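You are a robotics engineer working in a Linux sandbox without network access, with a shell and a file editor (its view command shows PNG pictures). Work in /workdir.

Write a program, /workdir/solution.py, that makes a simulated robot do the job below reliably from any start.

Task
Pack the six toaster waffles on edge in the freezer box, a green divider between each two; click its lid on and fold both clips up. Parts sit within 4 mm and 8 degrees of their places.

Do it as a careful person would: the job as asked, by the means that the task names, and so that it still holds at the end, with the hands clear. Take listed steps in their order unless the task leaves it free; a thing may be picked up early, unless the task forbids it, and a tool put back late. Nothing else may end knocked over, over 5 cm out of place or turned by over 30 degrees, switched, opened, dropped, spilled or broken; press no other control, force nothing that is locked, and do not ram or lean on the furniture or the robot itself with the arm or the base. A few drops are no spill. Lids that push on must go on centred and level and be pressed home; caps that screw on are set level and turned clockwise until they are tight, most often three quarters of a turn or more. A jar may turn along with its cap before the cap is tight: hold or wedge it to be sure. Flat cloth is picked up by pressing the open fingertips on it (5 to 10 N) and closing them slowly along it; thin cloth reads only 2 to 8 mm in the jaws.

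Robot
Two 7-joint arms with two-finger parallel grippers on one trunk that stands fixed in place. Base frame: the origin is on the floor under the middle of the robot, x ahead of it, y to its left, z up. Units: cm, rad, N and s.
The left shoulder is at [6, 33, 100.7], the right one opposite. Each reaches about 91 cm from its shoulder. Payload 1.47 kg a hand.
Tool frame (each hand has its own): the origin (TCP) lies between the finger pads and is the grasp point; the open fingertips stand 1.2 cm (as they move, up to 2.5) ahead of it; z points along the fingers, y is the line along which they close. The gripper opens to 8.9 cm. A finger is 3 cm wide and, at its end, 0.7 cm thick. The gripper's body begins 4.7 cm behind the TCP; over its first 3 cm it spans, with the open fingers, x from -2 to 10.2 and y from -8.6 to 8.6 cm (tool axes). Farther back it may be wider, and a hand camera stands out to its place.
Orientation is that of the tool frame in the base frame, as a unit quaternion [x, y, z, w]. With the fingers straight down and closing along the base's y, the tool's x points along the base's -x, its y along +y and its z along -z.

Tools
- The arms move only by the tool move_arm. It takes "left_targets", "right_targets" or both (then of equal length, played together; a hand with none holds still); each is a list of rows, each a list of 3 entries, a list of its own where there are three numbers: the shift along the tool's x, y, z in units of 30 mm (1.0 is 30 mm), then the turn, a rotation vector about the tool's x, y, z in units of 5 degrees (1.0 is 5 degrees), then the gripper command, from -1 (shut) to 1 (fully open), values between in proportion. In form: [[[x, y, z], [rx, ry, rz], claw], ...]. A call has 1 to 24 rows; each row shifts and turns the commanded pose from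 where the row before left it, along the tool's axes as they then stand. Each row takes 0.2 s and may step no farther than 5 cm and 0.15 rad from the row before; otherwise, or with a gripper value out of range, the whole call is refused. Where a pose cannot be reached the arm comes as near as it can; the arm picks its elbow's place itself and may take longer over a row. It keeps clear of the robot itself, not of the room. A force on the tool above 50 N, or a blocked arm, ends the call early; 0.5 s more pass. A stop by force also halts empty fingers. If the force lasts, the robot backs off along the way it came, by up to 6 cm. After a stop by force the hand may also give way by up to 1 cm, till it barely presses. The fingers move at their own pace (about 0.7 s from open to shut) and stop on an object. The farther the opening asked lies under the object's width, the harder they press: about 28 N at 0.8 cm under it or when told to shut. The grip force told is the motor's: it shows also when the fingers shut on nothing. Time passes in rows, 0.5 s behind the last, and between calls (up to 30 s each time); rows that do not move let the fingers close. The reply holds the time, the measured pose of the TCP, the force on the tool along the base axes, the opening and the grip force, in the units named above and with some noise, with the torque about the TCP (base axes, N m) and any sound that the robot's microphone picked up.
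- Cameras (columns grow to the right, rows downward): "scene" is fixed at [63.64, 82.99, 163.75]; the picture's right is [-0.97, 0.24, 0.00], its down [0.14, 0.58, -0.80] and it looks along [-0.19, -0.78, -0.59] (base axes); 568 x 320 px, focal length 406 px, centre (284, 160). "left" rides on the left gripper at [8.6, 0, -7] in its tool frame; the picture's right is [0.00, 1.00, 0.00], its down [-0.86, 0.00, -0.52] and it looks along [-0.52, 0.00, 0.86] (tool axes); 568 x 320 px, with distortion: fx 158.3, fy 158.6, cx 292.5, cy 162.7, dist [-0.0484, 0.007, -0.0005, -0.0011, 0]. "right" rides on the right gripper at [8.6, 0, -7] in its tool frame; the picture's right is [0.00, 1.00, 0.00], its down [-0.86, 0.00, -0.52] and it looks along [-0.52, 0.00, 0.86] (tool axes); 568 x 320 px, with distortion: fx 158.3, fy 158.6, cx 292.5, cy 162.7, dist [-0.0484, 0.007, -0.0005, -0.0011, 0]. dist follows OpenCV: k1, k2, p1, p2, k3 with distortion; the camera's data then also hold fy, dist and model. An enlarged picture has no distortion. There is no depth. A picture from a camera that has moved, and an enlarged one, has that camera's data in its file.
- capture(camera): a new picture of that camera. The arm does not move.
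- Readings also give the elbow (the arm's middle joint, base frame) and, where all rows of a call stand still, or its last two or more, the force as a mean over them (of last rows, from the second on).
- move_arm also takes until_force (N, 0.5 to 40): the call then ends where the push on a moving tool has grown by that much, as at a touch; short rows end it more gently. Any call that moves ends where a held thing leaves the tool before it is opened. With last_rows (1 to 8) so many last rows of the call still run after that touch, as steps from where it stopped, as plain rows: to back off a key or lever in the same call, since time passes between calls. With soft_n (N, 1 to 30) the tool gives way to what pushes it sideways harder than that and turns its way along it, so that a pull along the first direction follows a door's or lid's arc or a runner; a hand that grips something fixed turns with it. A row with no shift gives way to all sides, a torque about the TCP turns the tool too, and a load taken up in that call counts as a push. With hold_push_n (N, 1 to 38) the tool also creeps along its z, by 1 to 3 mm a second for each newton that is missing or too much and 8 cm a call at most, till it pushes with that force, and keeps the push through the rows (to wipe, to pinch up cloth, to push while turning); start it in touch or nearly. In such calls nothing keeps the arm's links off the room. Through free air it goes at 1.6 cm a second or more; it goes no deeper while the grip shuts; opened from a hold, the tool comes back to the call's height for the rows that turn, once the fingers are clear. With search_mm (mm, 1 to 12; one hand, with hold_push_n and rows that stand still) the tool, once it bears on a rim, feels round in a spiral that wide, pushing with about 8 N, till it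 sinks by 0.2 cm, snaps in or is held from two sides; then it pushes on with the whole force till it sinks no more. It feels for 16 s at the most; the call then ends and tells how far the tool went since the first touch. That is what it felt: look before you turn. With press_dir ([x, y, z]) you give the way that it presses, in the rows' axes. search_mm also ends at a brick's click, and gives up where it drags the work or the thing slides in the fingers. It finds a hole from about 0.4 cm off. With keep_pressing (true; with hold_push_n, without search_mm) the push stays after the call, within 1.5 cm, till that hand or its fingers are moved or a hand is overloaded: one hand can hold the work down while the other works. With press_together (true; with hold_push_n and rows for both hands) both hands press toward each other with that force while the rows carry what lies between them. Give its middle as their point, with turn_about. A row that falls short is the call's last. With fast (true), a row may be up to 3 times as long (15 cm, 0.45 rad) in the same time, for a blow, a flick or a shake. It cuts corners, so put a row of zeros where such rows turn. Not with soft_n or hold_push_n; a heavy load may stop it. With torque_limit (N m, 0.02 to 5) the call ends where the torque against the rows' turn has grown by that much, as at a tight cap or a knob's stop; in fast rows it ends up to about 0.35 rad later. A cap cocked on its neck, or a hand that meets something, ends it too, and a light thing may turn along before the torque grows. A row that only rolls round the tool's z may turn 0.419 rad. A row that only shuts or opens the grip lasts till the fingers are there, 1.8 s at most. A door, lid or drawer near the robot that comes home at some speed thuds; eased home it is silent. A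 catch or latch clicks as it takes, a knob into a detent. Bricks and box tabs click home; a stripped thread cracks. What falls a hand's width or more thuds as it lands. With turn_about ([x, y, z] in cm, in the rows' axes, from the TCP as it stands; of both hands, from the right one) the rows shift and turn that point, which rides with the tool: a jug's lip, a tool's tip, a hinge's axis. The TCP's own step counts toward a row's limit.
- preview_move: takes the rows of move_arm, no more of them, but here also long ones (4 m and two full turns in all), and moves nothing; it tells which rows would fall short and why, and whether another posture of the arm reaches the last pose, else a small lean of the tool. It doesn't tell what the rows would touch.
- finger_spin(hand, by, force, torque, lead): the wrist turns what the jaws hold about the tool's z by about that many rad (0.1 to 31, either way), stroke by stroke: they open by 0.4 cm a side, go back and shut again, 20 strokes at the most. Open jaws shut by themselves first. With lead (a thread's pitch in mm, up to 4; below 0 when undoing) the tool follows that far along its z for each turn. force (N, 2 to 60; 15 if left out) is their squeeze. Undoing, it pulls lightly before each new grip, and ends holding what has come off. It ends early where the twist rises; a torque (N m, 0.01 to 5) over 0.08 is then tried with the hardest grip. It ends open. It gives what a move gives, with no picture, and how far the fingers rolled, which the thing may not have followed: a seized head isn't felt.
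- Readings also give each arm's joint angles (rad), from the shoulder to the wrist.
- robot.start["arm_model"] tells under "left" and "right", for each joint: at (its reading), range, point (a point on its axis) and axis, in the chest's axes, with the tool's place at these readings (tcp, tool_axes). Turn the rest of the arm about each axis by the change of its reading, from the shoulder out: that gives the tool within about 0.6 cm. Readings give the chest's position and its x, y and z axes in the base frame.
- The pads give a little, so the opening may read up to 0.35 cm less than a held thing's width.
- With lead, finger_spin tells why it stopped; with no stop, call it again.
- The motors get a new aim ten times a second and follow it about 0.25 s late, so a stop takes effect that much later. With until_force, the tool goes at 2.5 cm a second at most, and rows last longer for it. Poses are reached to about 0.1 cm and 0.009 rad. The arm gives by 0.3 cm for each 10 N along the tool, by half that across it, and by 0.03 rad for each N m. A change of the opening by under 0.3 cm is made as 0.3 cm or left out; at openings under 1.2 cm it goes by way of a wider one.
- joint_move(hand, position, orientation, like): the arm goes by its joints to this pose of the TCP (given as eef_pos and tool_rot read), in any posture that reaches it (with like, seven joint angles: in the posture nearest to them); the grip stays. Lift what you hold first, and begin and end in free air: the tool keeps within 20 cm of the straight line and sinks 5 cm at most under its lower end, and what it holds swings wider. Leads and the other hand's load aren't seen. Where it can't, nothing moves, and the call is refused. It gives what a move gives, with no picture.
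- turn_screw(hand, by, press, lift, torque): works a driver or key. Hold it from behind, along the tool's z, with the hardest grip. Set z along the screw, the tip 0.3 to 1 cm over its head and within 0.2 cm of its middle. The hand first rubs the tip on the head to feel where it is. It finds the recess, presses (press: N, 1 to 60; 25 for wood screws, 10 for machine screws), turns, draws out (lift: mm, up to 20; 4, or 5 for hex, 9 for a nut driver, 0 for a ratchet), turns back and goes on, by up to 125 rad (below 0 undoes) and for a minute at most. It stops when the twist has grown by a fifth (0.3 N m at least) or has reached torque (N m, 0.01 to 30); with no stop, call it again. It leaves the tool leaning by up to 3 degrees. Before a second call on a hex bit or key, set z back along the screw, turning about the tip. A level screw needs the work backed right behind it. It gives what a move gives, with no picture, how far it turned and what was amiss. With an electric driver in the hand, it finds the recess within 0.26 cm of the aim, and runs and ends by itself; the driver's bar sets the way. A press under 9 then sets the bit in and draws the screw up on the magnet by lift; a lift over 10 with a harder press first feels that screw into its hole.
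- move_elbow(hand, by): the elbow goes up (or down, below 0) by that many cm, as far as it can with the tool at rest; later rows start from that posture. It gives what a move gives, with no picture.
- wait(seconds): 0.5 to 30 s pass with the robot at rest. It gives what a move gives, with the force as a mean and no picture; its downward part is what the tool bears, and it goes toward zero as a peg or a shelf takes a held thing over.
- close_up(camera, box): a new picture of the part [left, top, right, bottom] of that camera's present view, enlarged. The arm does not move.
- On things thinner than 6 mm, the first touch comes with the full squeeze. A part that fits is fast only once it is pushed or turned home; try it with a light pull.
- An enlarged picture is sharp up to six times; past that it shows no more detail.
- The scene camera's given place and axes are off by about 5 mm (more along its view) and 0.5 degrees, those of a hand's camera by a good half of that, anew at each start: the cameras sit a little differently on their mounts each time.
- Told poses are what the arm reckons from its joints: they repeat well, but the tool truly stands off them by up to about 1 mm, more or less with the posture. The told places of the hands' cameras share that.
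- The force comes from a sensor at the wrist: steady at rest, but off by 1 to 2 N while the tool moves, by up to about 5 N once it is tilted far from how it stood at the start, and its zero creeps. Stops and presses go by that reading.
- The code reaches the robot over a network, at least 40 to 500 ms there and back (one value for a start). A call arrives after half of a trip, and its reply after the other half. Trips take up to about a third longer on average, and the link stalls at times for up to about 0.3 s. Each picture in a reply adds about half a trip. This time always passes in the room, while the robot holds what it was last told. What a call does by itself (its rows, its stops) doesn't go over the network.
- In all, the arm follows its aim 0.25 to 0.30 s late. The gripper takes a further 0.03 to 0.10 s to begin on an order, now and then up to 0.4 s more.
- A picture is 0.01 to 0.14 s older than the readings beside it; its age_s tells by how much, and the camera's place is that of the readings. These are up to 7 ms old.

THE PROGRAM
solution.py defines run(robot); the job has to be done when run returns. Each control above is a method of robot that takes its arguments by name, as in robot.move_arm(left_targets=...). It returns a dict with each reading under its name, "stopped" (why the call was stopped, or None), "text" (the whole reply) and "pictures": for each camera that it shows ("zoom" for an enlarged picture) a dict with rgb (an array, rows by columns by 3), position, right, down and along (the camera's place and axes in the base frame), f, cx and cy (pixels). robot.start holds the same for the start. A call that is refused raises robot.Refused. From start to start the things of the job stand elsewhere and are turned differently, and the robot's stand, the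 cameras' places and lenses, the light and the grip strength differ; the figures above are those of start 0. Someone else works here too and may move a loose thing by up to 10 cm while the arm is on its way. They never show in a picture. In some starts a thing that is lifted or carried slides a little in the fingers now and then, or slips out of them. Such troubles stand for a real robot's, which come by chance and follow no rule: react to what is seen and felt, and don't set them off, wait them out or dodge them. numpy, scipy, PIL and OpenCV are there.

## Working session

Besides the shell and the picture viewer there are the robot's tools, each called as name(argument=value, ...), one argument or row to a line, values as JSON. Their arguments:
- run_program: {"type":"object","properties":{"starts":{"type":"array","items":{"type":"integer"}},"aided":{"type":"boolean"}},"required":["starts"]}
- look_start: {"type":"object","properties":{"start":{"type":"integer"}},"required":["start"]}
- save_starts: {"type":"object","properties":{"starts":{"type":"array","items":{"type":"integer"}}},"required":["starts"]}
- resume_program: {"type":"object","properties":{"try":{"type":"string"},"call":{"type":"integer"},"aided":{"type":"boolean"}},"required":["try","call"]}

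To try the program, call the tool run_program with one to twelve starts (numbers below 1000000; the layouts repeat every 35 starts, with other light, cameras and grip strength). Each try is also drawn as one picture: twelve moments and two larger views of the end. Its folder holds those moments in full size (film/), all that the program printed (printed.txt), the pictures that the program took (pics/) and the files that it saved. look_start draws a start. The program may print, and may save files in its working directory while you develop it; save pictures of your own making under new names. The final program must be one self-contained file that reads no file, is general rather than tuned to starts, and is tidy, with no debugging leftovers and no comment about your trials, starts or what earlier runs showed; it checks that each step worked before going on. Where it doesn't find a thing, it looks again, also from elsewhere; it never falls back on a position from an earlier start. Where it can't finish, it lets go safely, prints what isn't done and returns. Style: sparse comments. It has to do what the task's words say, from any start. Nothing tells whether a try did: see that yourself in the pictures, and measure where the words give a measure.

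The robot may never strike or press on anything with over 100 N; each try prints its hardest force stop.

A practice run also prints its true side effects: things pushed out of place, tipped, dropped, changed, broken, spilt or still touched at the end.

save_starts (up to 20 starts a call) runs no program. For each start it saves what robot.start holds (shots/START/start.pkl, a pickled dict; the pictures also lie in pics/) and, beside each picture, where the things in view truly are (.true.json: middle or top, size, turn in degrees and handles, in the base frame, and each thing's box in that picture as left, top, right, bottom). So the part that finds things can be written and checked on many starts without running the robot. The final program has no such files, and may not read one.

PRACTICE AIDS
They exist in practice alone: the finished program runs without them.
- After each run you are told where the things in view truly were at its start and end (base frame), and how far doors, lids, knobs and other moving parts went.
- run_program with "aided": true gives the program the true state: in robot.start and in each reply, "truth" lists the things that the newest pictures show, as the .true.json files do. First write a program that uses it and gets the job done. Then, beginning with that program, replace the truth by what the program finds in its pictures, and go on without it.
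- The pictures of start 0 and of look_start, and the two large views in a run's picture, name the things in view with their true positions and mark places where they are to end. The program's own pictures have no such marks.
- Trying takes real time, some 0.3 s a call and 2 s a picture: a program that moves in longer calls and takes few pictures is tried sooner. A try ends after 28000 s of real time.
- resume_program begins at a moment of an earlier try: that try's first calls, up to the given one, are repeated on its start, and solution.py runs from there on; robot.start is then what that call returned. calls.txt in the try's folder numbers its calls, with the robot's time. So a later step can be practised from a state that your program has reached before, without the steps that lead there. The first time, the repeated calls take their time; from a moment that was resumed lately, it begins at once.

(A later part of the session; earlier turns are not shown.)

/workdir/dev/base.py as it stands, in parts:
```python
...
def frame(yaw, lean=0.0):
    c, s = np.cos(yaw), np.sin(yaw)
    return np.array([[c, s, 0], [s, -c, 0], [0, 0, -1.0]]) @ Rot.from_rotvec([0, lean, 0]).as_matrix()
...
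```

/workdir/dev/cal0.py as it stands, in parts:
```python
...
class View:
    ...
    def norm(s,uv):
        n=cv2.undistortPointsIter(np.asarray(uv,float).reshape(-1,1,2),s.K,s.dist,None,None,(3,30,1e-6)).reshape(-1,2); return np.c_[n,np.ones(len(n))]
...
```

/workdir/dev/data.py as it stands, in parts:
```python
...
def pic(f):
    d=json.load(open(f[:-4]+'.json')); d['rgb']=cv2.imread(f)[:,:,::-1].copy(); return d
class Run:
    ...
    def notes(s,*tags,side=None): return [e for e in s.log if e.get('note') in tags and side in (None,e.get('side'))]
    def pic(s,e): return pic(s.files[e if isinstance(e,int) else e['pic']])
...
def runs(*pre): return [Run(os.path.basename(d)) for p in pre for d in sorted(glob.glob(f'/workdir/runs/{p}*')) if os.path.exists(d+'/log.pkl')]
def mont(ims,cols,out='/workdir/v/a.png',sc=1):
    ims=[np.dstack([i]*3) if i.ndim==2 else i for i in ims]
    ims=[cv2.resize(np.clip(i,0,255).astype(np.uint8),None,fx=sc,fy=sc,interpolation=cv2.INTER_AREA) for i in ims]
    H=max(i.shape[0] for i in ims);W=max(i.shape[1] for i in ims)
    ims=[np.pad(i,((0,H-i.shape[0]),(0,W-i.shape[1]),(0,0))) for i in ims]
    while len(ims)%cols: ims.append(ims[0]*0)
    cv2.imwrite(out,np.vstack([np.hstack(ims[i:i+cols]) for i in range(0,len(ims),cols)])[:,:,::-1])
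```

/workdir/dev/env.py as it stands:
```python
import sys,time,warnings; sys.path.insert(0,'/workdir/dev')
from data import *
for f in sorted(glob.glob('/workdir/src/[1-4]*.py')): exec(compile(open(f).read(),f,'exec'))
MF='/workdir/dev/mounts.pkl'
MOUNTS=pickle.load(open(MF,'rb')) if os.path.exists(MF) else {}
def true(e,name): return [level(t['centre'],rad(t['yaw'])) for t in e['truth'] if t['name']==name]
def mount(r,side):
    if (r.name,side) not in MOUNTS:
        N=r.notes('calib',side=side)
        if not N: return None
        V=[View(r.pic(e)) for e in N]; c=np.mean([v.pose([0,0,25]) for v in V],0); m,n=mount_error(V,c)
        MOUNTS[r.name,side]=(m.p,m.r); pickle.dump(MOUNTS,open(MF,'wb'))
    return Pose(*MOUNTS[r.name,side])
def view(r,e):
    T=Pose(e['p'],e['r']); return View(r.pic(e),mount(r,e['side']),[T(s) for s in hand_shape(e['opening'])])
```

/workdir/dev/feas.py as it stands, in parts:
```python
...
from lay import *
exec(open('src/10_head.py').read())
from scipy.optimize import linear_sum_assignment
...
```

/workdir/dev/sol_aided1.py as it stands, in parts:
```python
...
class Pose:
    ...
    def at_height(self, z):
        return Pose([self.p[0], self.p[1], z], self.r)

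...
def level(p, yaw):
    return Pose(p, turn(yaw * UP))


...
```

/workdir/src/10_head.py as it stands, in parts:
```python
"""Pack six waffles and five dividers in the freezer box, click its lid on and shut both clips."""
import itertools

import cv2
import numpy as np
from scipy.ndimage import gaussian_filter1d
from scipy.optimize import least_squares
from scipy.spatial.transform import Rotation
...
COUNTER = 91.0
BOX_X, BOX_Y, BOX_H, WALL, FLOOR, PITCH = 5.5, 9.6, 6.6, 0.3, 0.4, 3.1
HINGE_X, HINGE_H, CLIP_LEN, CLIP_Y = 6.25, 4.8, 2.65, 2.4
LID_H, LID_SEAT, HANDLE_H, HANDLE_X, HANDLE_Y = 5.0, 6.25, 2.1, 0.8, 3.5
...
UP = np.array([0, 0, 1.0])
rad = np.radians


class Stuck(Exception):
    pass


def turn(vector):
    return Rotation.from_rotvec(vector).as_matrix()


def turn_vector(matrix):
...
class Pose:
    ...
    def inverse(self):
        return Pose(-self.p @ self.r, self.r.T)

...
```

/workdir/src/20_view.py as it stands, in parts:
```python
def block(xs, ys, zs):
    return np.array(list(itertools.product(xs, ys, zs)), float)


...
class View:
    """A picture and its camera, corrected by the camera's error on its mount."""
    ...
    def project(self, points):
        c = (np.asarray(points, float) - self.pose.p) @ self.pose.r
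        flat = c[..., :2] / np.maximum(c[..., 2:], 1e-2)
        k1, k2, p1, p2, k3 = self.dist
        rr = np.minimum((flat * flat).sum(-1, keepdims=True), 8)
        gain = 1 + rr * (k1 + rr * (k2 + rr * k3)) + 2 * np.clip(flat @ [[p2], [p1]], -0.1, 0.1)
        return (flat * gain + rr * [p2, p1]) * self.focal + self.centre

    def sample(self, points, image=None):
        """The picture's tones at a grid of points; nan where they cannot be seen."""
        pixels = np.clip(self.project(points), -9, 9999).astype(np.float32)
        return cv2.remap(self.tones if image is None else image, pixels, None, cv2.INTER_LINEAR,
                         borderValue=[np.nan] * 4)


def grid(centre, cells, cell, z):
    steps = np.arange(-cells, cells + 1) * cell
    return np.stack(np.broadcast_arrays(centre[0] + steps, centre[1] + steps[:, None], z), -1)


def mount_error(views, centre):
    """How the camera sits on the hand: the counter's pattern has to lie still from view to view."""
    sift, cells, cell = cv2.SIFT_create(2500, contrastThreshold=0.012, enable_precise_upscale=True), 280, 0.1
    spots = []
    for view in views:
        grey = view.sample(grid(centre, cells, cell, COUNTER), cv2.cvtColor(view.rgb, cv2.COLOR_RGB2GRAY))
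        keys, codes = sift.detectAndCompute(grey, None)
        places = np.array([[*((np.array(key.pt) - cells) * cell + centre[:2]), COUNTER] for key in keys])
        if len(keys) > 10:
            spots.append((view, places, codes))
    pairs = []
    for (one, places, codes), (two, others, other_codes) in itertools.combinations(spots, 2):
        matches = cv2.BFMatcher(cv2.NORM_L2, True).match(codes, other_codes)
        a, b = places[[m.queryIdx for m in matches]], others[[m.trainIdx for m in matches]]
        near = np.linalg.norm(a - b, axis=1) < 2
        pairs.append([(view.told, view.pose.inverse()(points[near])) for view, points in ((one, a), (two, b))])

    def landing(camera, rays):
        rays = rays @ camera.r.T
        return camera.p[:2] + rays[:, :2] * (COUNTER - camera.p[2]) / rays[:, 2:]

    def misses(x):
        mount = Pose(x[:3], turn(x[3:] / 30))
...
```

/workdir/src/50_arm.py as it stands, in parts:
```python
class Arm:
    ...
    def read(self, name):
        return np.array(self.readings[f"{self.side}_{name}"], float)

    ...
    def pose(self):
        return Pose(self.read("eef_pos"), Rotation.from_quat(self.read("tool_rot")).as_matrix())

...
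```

View /workdir/v/a.png

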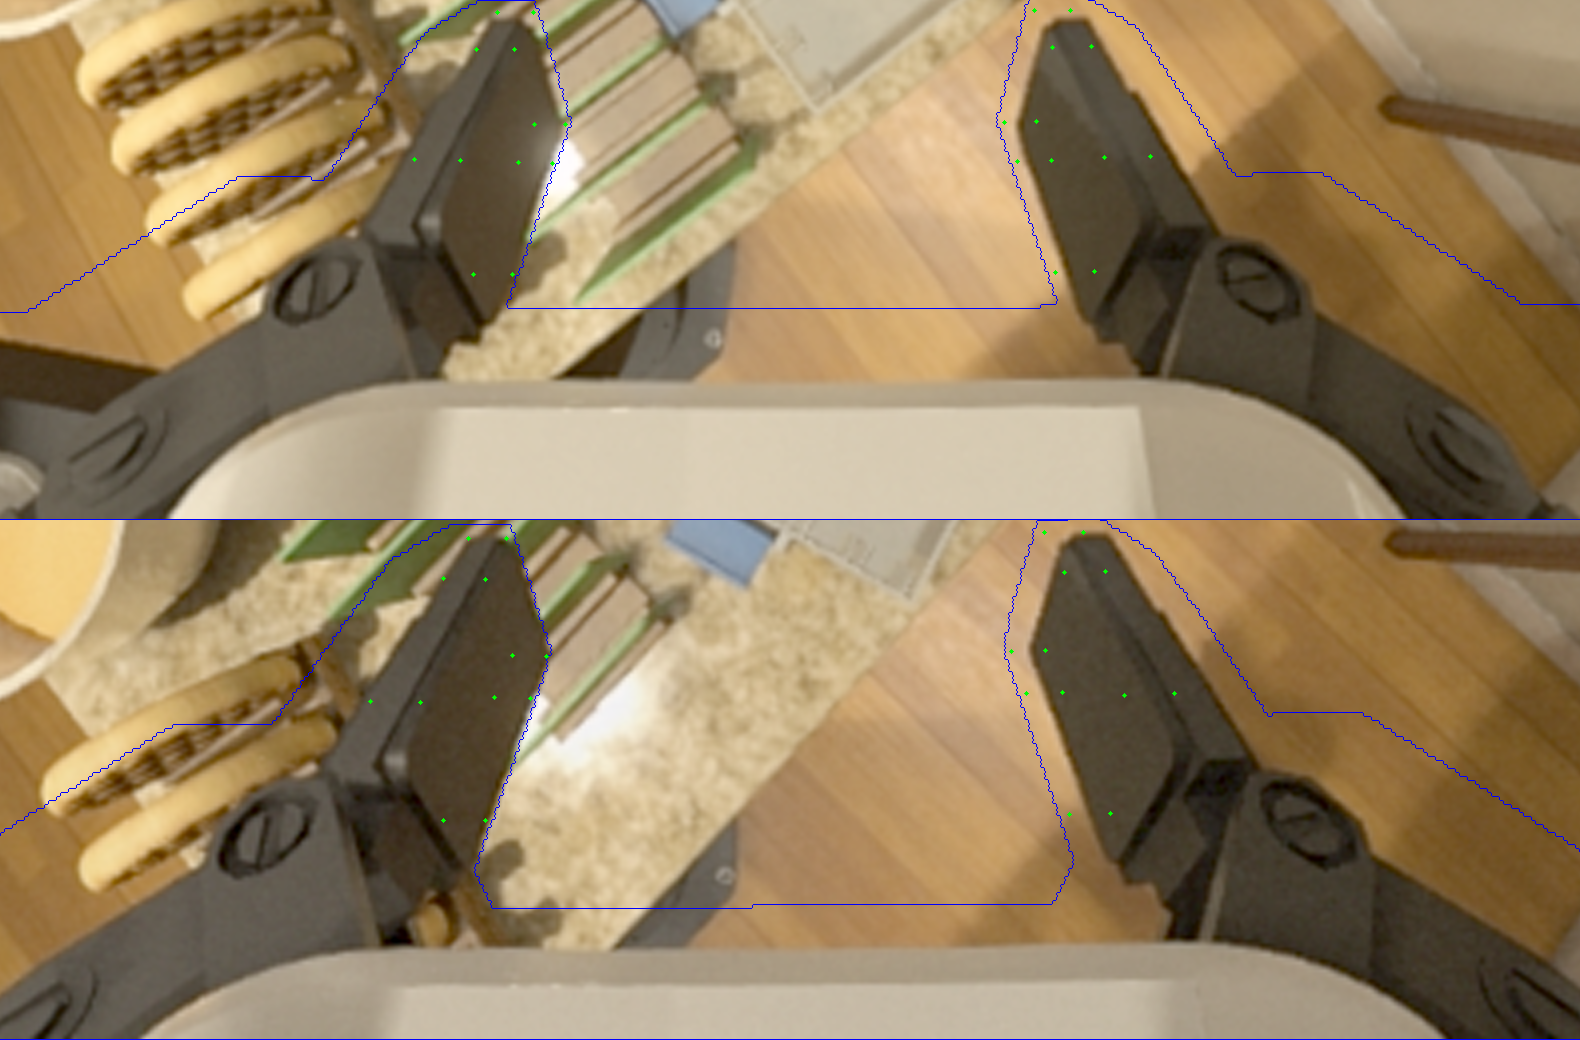

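```bash
cd /workdir && cp dev/ref.pkl dev/mounts.pkl && sed -i 's/block((-2, 3.9), (-9, 9), (-5, -8))/block((-2, 3.1), (-9, 9), (-5, -8))/' src/20_view.py && python3 - <<'E'
exec(open('/workdir/dev/env.py').read())
warnings.simplefilter('ignore')
S={}
def add(k,v,pts):
    x=np.nanmedian(v.sample(pts[None])[0],0)
    if np.isfinite(x).all(): S.setdefault(k,[]).append(x)
R=runs('015','016')
for r in R:
    for e in r.notes('overview','overview box','calib','pick divider','pick toaster waffle','place divider','pick lid zoom'):
        v=view(r,e); tag=e['note'].split()[0]
        for b in true(e,'freezer box'):
            b=b.at_height(91)
            if tag in('overview','place'):
                add('box inside',v,b(block((-2,0,2),range(-7,8,2),[6.6]))); add('clip',v,b(block((-7.6,7.6),(-1,0,1),[4.95]))); add('counter',v,b(block((-9.5,9.5),(-6,-5,5,6),[0])))
            if tag=='place': add('rim',v,b(block((-5.35,5.35),range(-9,10),[6.6])))
        for b in true(e,'freezer box lid'): add('lid',v,b.at_height(91)(block((-3,3),range(-8,9,2),[5])))
        if e['note']=='pick divider': add('div top',v,level(*e['item'])(block(range(-4,5),[0],[3.7])))
        if e['note']=='pick toaster waffle':
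            add('waffle',v,level(*e['item'])(block(range(-2,3),[0],[4.7]))); add('rack',v,level(*e['item'])(block(range(0,4),[-1.9,1.9],[-1.3])))
        if tag=='calib':
            for w in true(e,'toaster waffle')[::2]: add('waffle far',v,w(block(range(-2,3),[0],[4.7])))
            for w in true(e,'divider')[::2]: add('div far',v,w(block(range(-4,5),[0],[3.7])))
for k,x in S.items(): print(k.ljust(10),*[np.percentile(x,q,axis=0) for q in (3,50,97)])
ims=[]
for r,tag,k in ((R[3],'pick toaster waffle',2),(R[6],'pick toaster waffle',5),(R[4],'place divider',0),(R[11],'place divider',3),(R[12],'pick divider',1)):
    v=view(r,r.notes(tag)[k]); t=np.nan_to_num(v.tones)
    ims+=[255*(v.rgb/255)**.7,200+t[...,0]*(150 if 'waffle' in tag else 300),(t[...,2]*250 if 'waffle' in tag else 128+t[...,1]*300)]
mont(ims,3,sc=0.8)
E
```

```text
box inside [-0.62 -0.1   0.19  3.99] [-0.32 -0.07  0.24  5.13] [-0.26  0.21  0.8   5.36]
clip       [ 0.35 -0.31 -0.31  3.49] [ 0.58 -0.24 -0.24  3.92] [ 0.71 -0.14 -0.14  4.67]
counter    [-0.83 -0.26  0.32  4.49] [-0.67 -0.2   0.47  4.94] [-0.44 -0.1   0.58  5.39]
lid        [ 0.48 -0.33 -0.33  3.7 ] [ 0.71 -0.27 -0.27  4.14] [ 0.79 -0.18 -0.18  4.43]
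waffle far [-1.03 -0.32  0.45  4.97] [-0.77 -0.18  0.59  5.52] [-0.5  -0.05  0.73  5.57]
div far    [-0.63  0.05  0.5   4.07] [-0.45  0.18  0.62  4.76] [-0.32  0.31  0.8   5.16]
div top    [-0.85 -0.19  0.53  3.59] [-0.42  0.25  0.68  4.21] [-0.33  0.36  0.81  5.02]
rim        [-0.46 -0.12  0.17  4.85] [-0.3  -0.08  0.22  5.19] [-0.23 -0.04  0.33  5.41]
waffle     [-1.14 -0.34  0.65  4.55] [-1.02 -0.29  0.73  4.82] [-0.92 -0.26  0.82  5.09]
rack       [-1.06 -0.47  0.4   3.24] [-0.95 -0.35  0.57  4.14] [-0.7  -0.26  0.71  4.78]
```

View /workdir/v/a.png

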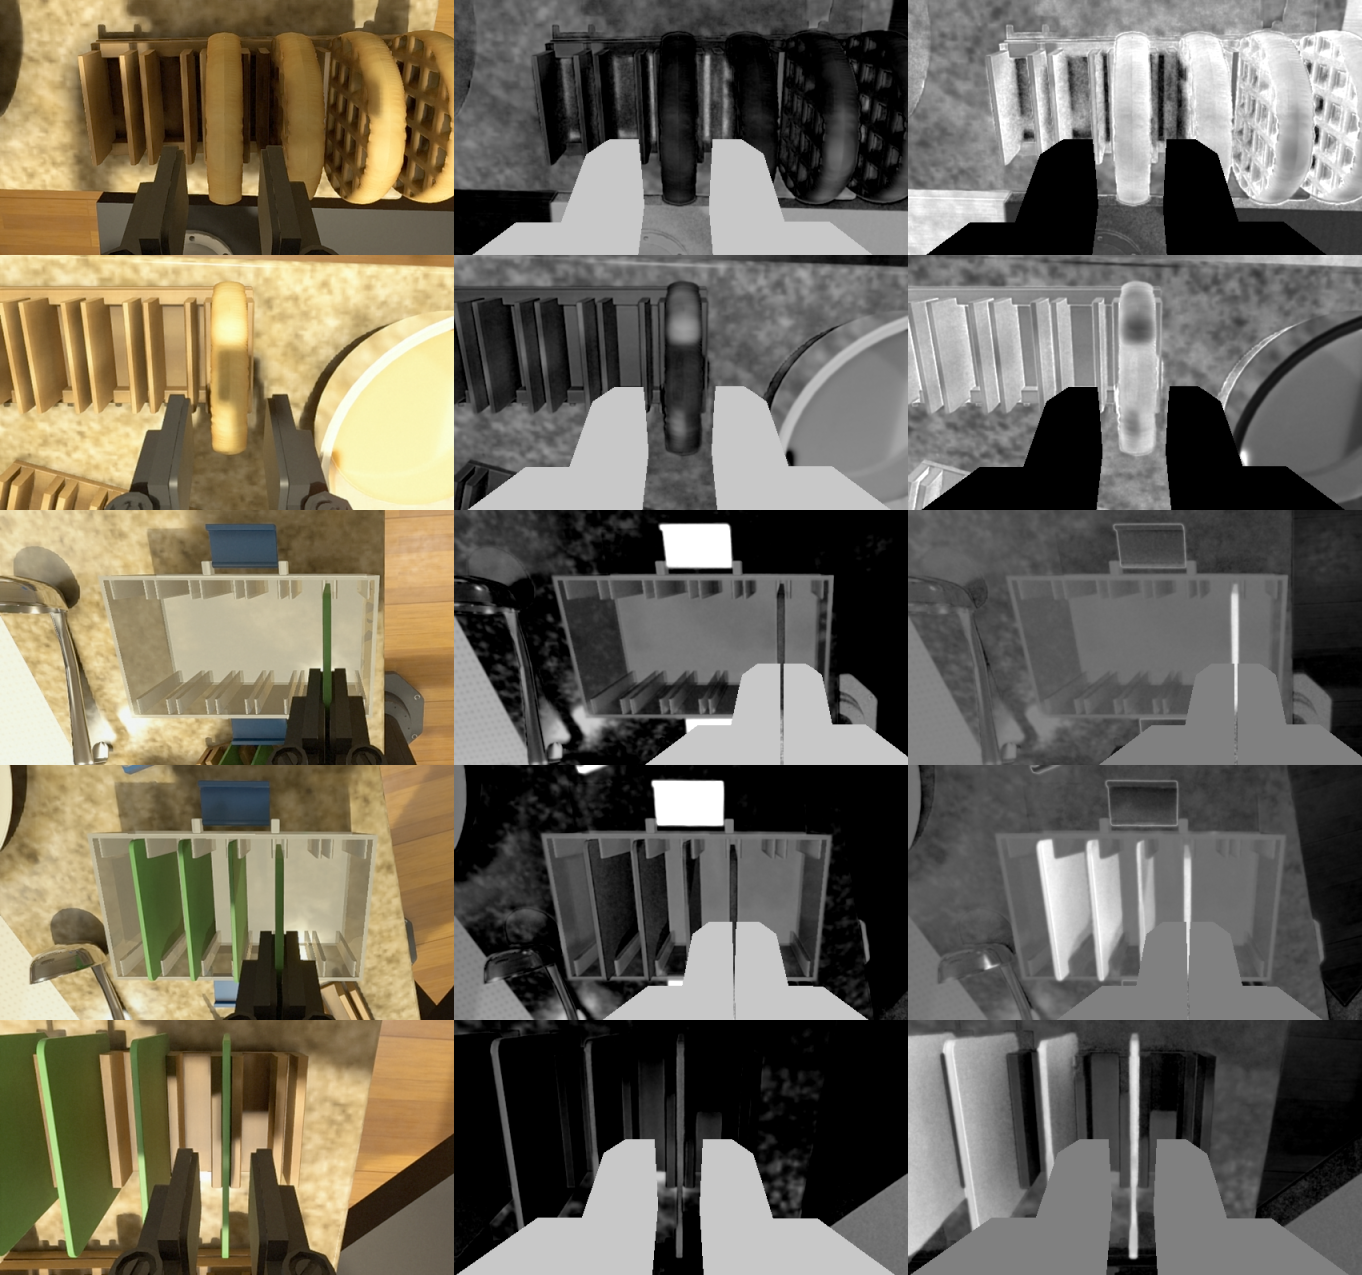

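```bash
cd /workdir && python3 - <<'E'
s=open('src/20_view.py').read()
i=s.index("def mount_error"); open('src/20_view.py','w').write(s[:i].rstrip()+'\n'); cal=s[i:]
cal=cal.replace('''def mount_error(views, centre):
    """How the camera sits on the hand: the counter's pattern has to lie still from view to view."""
''','''def counter_matches(views):
    """Rays of two views each that meet in one speck of the counter."""
    centre = np.mean([view.pose([0, 0, 28]) for view in views], 0)
''')
cal=cal[:cal.index("\n    def landing")]+'''    return pairs


def mount_error(views, tools):
    """How the camera sits on the hand: the counter has to lie still, the open fingers where they belong."""
    pairs = counter_matches(views)
    fingers, rays = [], []
    for view, tool in zip(views, tools):
        seen = fit(view, open_fingers, tool, (0.5, 0.5, 0.5, 0, 0, 0), (0.9, 0.5, 0.3))[0]
        rows = open_fingers(None)
        found, points = trace(view, rows, seen, 0.25)
        fingers.append(rows[found])
        rays.append((seen(points[found]) - view.pose.p) @ view.pose.r)
    fingers, rays, camera = np.vstack(fingers), np.vstack(rays), tools[0].inverse() * views[0].told

    def landing(eye, directions):
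        directions = directions @ eye.r.T
        return eye.p[:2] + directions[:, :2] * (COUNTER - eye.p[2]) / directions[:, 2:]

    def misses(x):
        mount = Pose(x[:3], turn(x[3:] / 50))
        eye = camera * mount
        gaps = [np.subtract(*[landing(told * mount, part) for told, part in pair]).ravel() for pair in pairs]
        return np.concatenate(gaps + 12 * [edge_misses(fingers, eye.p, rays @ eye.r.T)] + 50 * [0.04 * x])

    x = np.zeros(6)
    for scale in (0.3, 0.1, 0.05):
        x = least_squares(misses, x, loss="cauchy", f_scale=scale).x
    return Pose(x[:3], turn(x[3:] / 50))
'''
cal=cal.replace("near = np.linalg.norm(a - b, axis=1) < 2","near = np.flatnonzero((np.linalg.norm(a - b, axis=1) < 1.8) & [m.distance < 260 for m in matches])\n        near = near[::len(near) // 150 + 1]")
open('src/40_mount.py','w').write('\n\n'+cal)
h=open('src/10_head.py').read()
h=h.replace("import itertools\n","import itertools\nfrom collections import namedtuple\n").replace("import least_squares","import least_squares, linear_sum_assignment")
h=h.replace('''rad = np.radians
''','''rad = np.radians

# Weights on a picture's tones under which a thing stands out from its ground by about 1.
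BLUE, GREY, GREEN, GOLD, DARK = (1.1, 0, 0, 0), (4, 0, 0, 0), (0, 2.6, 0, 0), (0, 2, 2.5, 1), (0, 0, 0, -1)

Part = namedtuple("Part", "name count x y z corner tone spacing stand clear jaw squeeze release")
DIVIDER = Part("divider", count=5, x=5.1, y=0.15, z=3.7, corner=0.6, tone=GREEN, spacing=3.6, stand=4.3,
               clear=9.2, jaw=1.8, squeeze=0.0, release=1.5)
WAFFLE = Part("waffle", count=6, x=4.95, y=0.85, z=4.95, corner=4.95, tone=GOLD, spacing=3.7, stand=5.75,
              clear=12.2, jaw=2.7, squeeze=1.63, release=2.05)
''')
open('src/10_head.py','w').write(h)
E
cat > src/30_edges.py <<'E'


def edge(start, end, out, tone, depth=1.0, spacing=0.5):
    """Rows of: point, outward direction, direction along, tone weights, depth of the thing behind it."""
    along = np.subtract(end, start)
    count = max(2, round(np.linalg.norm(along) / spacing) + 1)
    rest = [*out, *along / np.linalg.norm(along), *tone, depth]
    return np.array([[*point, *rest] for point in np.linspace(start, end, count)])


def mirrored(rows, axis):
    flip = np.ones(rows.shape[1])
    flip[axis:9:3] = -1
    return np.vstack([rows, rows * flip])


def rectangle(x, y, z, tone, depth=1.0):
    return np.vstack([mirrored(edge((x, 0.4 - y, z), (x, y - 0.4, z), (1, 0, 0), tone, depth, 0.8), 0),
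                      mirrored(edge((0.4 - x, y, z), (x - 0.4, y, z), (0, 1, 0), tone, depth, 0.6), 1)])


def beyond(eye, rows):
    return ((eye - rows[:, :3]) * rows[:, 3:6]).sum(1)


def open_fingers(eye):
    return mirrored(np.vstack([edge((-1.5, 4.72, -2.0), (-1.5, 4.72, 0.7), (0, -1, 0), DARK, spacing=0.3),
                               edge((-1.0, 4.72, 1.15), (1.0, 4.72, 1.15), (0, -1, 0), DARK, spacing=0.3),
                               edge((1.35, 4.95, 1.15), (1.35, 5.2, 1.15), (1, 0, 0), DARK, spacing=0.08),
                               edge((1.35, 5.4, 0.1), (1.35, 5.4, 0.8), (0, 1, 0), DARK, spacing=0.15),
                               edge((1.0, 6.0, -2.0), (1.0, 6.0, -0.5), (0, 1, 0), DARK, spacing=0.2)]), 1)


def box_edges(eye):
    rim = rectangle(BOX_X, BOX_Y, BOX_H, GREY, WALL / 2)
    rim[beyond(eye, rim) > 0, 2] = 0
    end, top = HINGE_X + CLIP_LEN, HINGE_H + 0.15
    clip = np.vstack([edge((end, 0.3 - CLIP_Y, top + 0.5), (end, CLIP_Y - 0.3, top + 0.5), (1, 0, 0), BLUE),
                      mirrored(edge((HINGE_X, CLIP_Y, top), (end - 0.4, CLIP_Y, top), (0, 1, 0), BLUE, spacing=0.3), 1)])
    clips = mirrored(clip, 0)
    clips[beyond(eye, clips) > 0, 2] = top - 0.3
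    return np.vstack([rim, clips])


def lid_edges(eye):
    top = rectangle(BOX_X, BOX_Y, LID_H, BLUE)
    # Seen along a side, the blue rim below merges with the top.
    slant = beyond(eye, top) / (eye[2] - LID_H)
    return top[(slant < -0.07) | (slant > 0.06)]


def part_edges(part):
    def edges(eye):
        rows, middle = [], np.array([part.x, 0, part.z]) - [part.corner, 0, part.corner]
        if part is DIVIDER:
            rows.append(edge((-4.4, part.y, part.z), (4.4, part.y, part.z), (0, 1, 0), part.tone, part.y))
        else:
            arc = [(4.7 * np.sin(a), part.y, 4.7 * np.cos(a)) for a in rad(np.linspace(-60, 60, 20))]
            rows += [edge(a, b, (0, 1, 0), part.tone, part.y) for a, b in zip(arc[::2], arc[1::2])]
        for side in (-1, 1):
            centre = middle * [side, 0, 1 if side * eye[0] < part.x else -1]
            sight = eye - centre
            angle = np.arctan2(sight[0], sight[2]) + side * np.arccos(min(1, part.corner / np.hypot(*sight[::2])))
            out = np.array([np.sin(angle), 0, np.cos(angle)])
            tip = centre + part.corner * out
            rows.append(edge(tip, tip + [0, 0.4 * part.y, 0], out, part.tone, spacing=0.2 * part.y))
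        return mirrored(np.vstack(rows), 1)

    return edges


def row_edges(part, offsets):
    def edges(eye):
        rows = part_edges(part)(eye)[::2]
        return np.vstack([rows + y * np.eye(rows.shape[1])[1] for y in offsets])

    return edges


def search(views, model, guess, reach, swing, cell):
    """The level pose near the guess at which the model's edges show best, and how well (at most 1)."""
    rows = model(guess.inverse()(views[0].pose.p) if reach < 3 else 40 * UP)
    gap = max(0.2, 1.4 * cell)
    probes = np.stack([rows[:, :3] - rows[:, 3:6] * np.minimum(gap, rows[:, 13:]), rows[:, :3] + rows[:, 3:6] * gap], 1)
    size = np.linalg.norm(probes[..., :2], axis=-1).max()
    cells, margin = int(reach / cell), int(size / cell) + 2
    keys = [(round(z / (2 * cell)) * 2 * cell, *tone) for z, tone in zip(rows[:, 2], rows[:, 9:13])]
    planes = {}
    for view in views:
        blur = 0.3 * cell * view.focal[0] / (view.pose.p[2] - guess.p[2])
        tones = cv2.GaussianBlur(view.tones, (5, 5), blur)
        for key in set(keys):
            flat = view.sample(grid(guess.p, cells + margin, cell, guess.p[2] + key[0]), tones)
            planes.setdefault(key, []).append(flat @ np.float32(key[1:]))
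    planes = {key: np.array(layers) for key, layers in planes.items()}
    best, width = (-1.0, guess), 2 * cells + 1
    for yaw in guess.yaw + np.linspace(-swing, swing, 2 * int(swing * size / (1.6 * cell)) + 1):
        total, count = np.zeros((2, len(views), width, width), np.float32)
        for key, pair in zip(keys, np.rint(level((0, 0, 0), yaw)(probes) / cell).astype(int) + margin):
            contrast = np.subtract(*[planes[key][:, y:y + width, x:x + width] for x, y, _ in pair])
            seen = contrast == contrast
            total += np.where(seen, np.clip(contrast, -0.5, 1), 0)
            count += seen
        score = total.sum(0) / np.maximum(count.sum(0), 0.55 * len(keys) * len(views))
        y, x = np.unravel_index(score.argmax(), score.shape)
        if score[y, x] > best[0]:
            best = (float(score[y, x]), level(guess.p + cell * np.array([x - cells, y - cells, 0]), yaw))
    return best[1], best[0]


def trace(view, rows, pose, width):
    """Which rows have an edge in the picture within the width, and where, in the thing's frame."""
    steps = np.linspace(-1.3 * width, 1.3 * width, 53)
    across = rows[:, None, :3] + steps[:, None] * rows[:, None, 3:6]
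    tones = np.mean([view.sample(pose(across + side * rows[:, None, 6:9])) for side in (-0.05, 0, 0.05)], 0)
    profile = np.einsum("nsk,nk->ns", tones, rows[:, 9:13])
    fall = -np.nan_to_num(gaussian_filter1d(profile, 2, axis=1, order=1, truncate=2.5))
    peak = (fall * np.exp(-0.5 * (steps / width) ** 2))[:, 6:-6].argmax(1) + 6
    index = np.arange(len(rows))
    before, at, after = (fall[index, peak + k] for k in (-1, 0, 1))
    fine = np.clip((after - before) / np.maximum(2 * (2 * at - before - after), 1e-9), -1, 1)
    found = (profile[index, peak - 6] - profile[index, peak + 6] > 0.22) & (at >= np.maximum(before, after))
    return found, rows[:, :3] + (steps[peak] + fine * (steps[1] - steps[0]))[:, None] * rows[:, 3:6]


def edge_misses(rows, eye, rays):
    normals = np.cross(rays, rows[:, 6:9])
    return ((rows[:, :3] - eye) * normals).sum(1) / np.linalg.norm(normals, axis=1)


def fit(view, model, pose, play, widths=(0.45, 0.22)):
    """Move the pose, about as freely as play allows per axis, onto the picture's edges.

    Returns it with the share of the edges in sight that agree with it.
    """
    def moved(x):
        return pose * Pose(x[:3] * play[:3], turn(x[3:] * play[3:]))

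    def misses(x):
        back = moved(x).inverse()
        return np.concatenate([edge_misses(rows[found], back(view.pose.p), rays @ back.r.T)] + 16 * [0.01 * x])

    x = np.zeros(6)
    for width in widths:
        rows = model(moved(x).inverse()(view.pose.p))
        found, points = trace(view, rows, moved(x), width)
        rays = moved(x)(points[found]) - view.pose.p
        x = least_squares(misses, x, loss="cauchy", f_scale=width / 4).x
    in_sight = np.isfinite(view.sample(moved(x)(rows[None, :, :3]))[0, :, 0]).sum()
    return moved(x), (abs(misses(x)[:found.sum()]) < 0.11).sum() / max(in_sight, 0.3 * len(rows))
E
cat >> dev/env.py <<'E'
def draw(v,model,pose,S=1,width=.25):
    im=cv2.resize((255*(v.rgb/255)**.7).astype(np.uint8),None,fx=S,fy=S,interpolation=cv2.INTER_CUBIC)
    rows=model(pose.inverse()(v.pose.p)); f,p=trace(v,rows,pose,width)
    for pts,c in((rows[:,:3],(255,0,0)),(p[f],(0,255,255))):
        for q in (v.project(pose(pts))+.5)*S-.5: cv2.circle(im,tuple(np.clip(np.round(q),-99,9999).astype(int)),1,c,-1)
    return im
E
python3 - <<'E'
exec(open('/workdir/dev/env.py').read())
D=[]; rows=open_fingers(None)
for r in runs('015','016'):
    d=[]
    for e in r.notes('calib','overview box','overview full'):
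        if (r.name,e['side']) not in MOUNTS: continue
        v=View(r.pic(e),mount(r,e['side'])); T=Pose(e['p'],e['r']); f,p=trace(v,rows,T,.35); d.append(np.where(f,((p-rows[:,:3])*rows[:,3:6]).sum(1),np.nan))
    D.append(np.nanmedian(d,0))
D=np.array(D); n=len(rows)//2
print(np.nanmean(D,0)[:n]); print(np.nanmean(D,0)[n:]); print(np.nanstd(D,0)[:n])
E
```

```text
[ 0.13  0.17  0.17  0.15  0.17  0.15  0.14  0.14  0.14  0.15  0.11  0.12  0.12  0.13  0.13  0.11  0.16  0.11  0.02 -0.    0.01 -0.   -0.06 -0.06 -0.06 -0.07 -0.07 -0.07 -0.25 -0.24 -0.25 -0.21 -0.21
 -0.22 -0.24 -0.16 -0.2 ]
[ 0.18  0.18  0.18  0.2   0.2   0.17  0.18  0.17  0.16  0.16  0.14  0.14  0.16  0.16  0.15  0.15  0.16  0.16  0.01  0.01  0.01  0.   -0.06 -0.09 -0.09 -0.09 -0.05 -0.05 -0.2  -0.19 -0.21 -0.14 -0.18
 -0.13 -0.09 -0.12 -0.15]
[0.1  0.07 0.08 0.07 0.08 0.08 0.07 0.07 0.06 0.06 0.06 0.07 0.06 0.07 0.05 0.07 0.07 0.07 0.08 0.08 0.09 0.08 0.06 0.08 0.08 0.08 0.08 0.09 0.08 0.09 0.1  0.09 0.07 0.09 0.09 0.12 0.11]<stdin>:8: RuntimeWarning: All-NaN slice encountered
```

```bash
cd /workdir && ls && ls src dev && cat src/10_head.py src/20_view.py
```

```text
dev
pics
runs
shots
solution.py
src
start0
v
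dev:
aided1.py
aided2.py
base.py
cal0.py
cal1.py
data.py
env.py
exp_grip.py
feas.py
lay.py
m4.npy
mont.py
mounts.pkl
pk.py
pm.py
ref.pkl
sol_aided1.py
spy.py

src:
10_head.py
20_view.py
30_edges.py
40_mount.py
50_arm.py
"""Pack six waffles and five dividers in the freezer box, click its lid on and shut both clips."""
import itertools
from collections import namedtuple

import cv2
import numpy as np
from scipy.ndimage import gaussian_filter1d
from scipy.optimize import least_squares, linear_sum_assignment
from scipy.spatial.transform import Rotation

# Sizes in cm. A thing's x runs across the box or rack, its y along it.
COUNTER = 91.0
BOX_X, BOX_Y, BOX_H, WALL, FLOOR, PITCH = 5.5, 9.6, 6.6, 0.3, 0.4, 3.1
HINGE_X, HINGE_H, CLIP_LEN, CLIP_Y = 6.25, 4.8, 2.65, 2.4
LID_H, LID_SEAT, HANDLE_H, HANDLE_X, HANDLE_Y = 5.0, 6.25, 2.1, 0.8, 3.5
ARM_LENGTH, WRIST_BACK, WRIST_SIDE = 64.88, 24.68, 7.6
CAMERA_AT, CAMERA_AXIS = np.array([8.6, 0, -7.0]), np.array([-0.52, 0, 0.855])
FULL_OPEN, FINGER_HALF = 8.9, 1.5
UP = np.array([0, 0, 1.0])
rad = np.radians

# Weights on a picture's tones under which a thing stands out from its ground by about 1.
BLUE, GREY, GREEN, GOLD, DARK = (1.1, 0, 0, 0), (4, 0, 0, 0), (0, 2.6, 0, 0), (0, 2, 2.5, 1), (0, 0, 0, -1)

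Part = namedtuple("Part", "name count x y z corner tone spacing stand clear jaw squeeze release")
DIVIDER = Part("divider", count=5, x=5.1, y=0.15, z=3.7, corner=0.6, tone=GREEN, spacing=3.6, stand=4.3,
               clear=9.2, jaw=1.8, squeeze=0.0, release=1.5)
WAFFLE = Part("waffle", count=6, x=4.95, y=0.85, z=4.95, corner=4.95, tone=GOLD, spacing=3.7, stand=5.75,
              clear=12.2, jaw=2.7, squeeze=1.63, release=2.05)


class Stuck(Exception):
    pass


def turn(vector):
    return Rotation.from_rotvec(vector).as_matrix()


def turn_vector(matrix):
    return Rotation.from_matrix(matrix).as_rotvec()


def wrap(angle, period=2 * np.pi):
    return (angle + period / 2) % period - period / 2


def bearing(vector):
    return np.arctan2(vector[1], vector[0])


class Pose:
    def __init__(self, p=(0, 0, 0), r=None):
        self.p = np.array(p, float)
        self.r = np.eye(3) if r is None else r

    def __call__(self, points):
        return np.asarray(points, float) @ self.r.T + self.p

    def __mul__(self, other):
        return Pose(self(other.p), self.r @ other.r)

    def __add__(self, shift):
        return Pose(self.p + shift, self.r)

    def inverse(self):
        return Pose(-self.p @ self.r, self.r.T)

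    def at_height(self, z):
        return Pose([self.p[0], self.p[1], z], self.r)

    def facing(self, heading):
        """The same symmetric thing, with its x as near to the heading as can be."""
        return self if np.cos(self.yaw - heading) >= 0 else self * HALF_TURN

    @property
    def yaw(self):
        return bearing(self.r[:, 0])


HALF_TURN = Pose(r=turn(np.pi * UP))


def level(p, yaw):
    return Pose(p, turn(yaw * UP))


def hand_frame(heading, lean=0.0, roll=0.0):
    """Fingers down, camera toward the heading; lean swings the tips that way, roll to its left."""
    return turn(heading * UP) @ turn([np.pi + roll, 0, 0]) @ turn([0, lean, 0])


def hand_heading(r):
    return np.arctan2(r[1, 0] + r[0, 1], r[0, 0] - r[1, 1])


def tips_ahead(opening):
    return np.interp(opening, [0, 2, 4, 6, 7, FULL_OPEN], [2.47, 2.42, 2.27, 1.97, 1.75, 1.2])


def block(xs, ys, zs):
    return np.array(list(itertools.product(xs, ys, zs)), float)


def hand_shape(opening):
    """Convex pieces that cover the gripper as its own camera sees it, in the tool frame."""
    y, z = opening / 2, tips_ahead(opening)
    finger = np.vstack([block((-1.6, 1.6), (y - 0.05, y + 0.95), [z + 0.12]),
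                        block((-1.6, 1.6), (y - 0.05, y + 1.55), (z - 0.7, z - 5))])
    links = np.vstack([block((-1.6, 1.8), (y, y + 2.6), [z - 3.6]), block((-2, 2.1), (0.4 * y, 5.4 + 0.7 * y), [-5.2])])
    return [finger, finger * [1, -1, 1], links, links * [1, -1, 1], block((-2, 3.1), (-9, 9), (-5, -8))]


class View:
    """A picture and its camera, corrected by the camera's error on its mount."""

    def __init__(self, picture, mount=None, hidden=()):
        self.rgb = np.ascontiguousarray(picture["rgb"], np.uint8)
        self.focal = np.array([picture["f"], picture.get("fy", picture["f"])])
        self.centre = np.array([picture["cx"], picture["cy"]]) - 0.5
        self.dist = np.array(picture.get("dist", np.zeros(5)), float)
        axes = np.column_stack([picture["right"], picture["down"], picture["along"]])
        self.told = Pose(picture["position"], Rotation.from_matrix(axes).as_matrix())
        self.pose = self.told * (mount or Pose())
        red, green, blue = cv2.split(np.log(cv2.GaussianBlur(self.rgb.astype(np.float32), (0, 0), 0.7) + 8))
        self.tones = np.dstack([blue - red, green - np.maximum(red, blue), green - blue, red])
        self.hide(hidden)

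    def hide(self, shapes):
        mask = np.zeros(self.rgb.shape[:2], np.uint8)
        for points in shapes:
            pixels = self.project(np.linspace(points[:, None], points[None], 5)).reshape(-1, 2)
            cv2.fillConvexPoly(mask, cv2.convexHull(np.clip(pixels, -9999, 9999).astype(np.int32)), 1)
        self.tones[mask > 0] = np.nan

    def project(self, points):
        c = (np.asarray(points, float) - self.pose.p) @ self.pose.r
        flat = c[..., :2] / np.maximum(c[..., 2:], 1e-2)
        k1, k2, p1, p2, k3 = self.dist
        rr = np.minimum((flat * flat).sum(-1, keepdims=True), 8)
        gain = 1 + rr * (k1 + rr * (k2 + rr * k3)) + 2 * np.clip(flat @ [[p2], [p1]], -0.1, 0.1)
        return (flat * gain + rr * [p2, p1]) * self.focal + self.centre

    def sample(self, points, image=None):
        """The picture's tones at a grid of points; nan where they cannot be seen."""
        pixels = np.clip(self.project(points), -9, 9999).astype(np.float32)
        return cv2.remap(self.tones if image is None else image, pixels, None, cv2.INTER_LINEAR,
                         borderValue=[np.nan] * 4)


def grid(centre, cells, cell, z):
    steps = np.arange(-cells, cells + 1) * cell
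    return np.stack(np.broadcast_arrays(centre[0] + steps, centre[1] + steps[:, None], z), -1)
```

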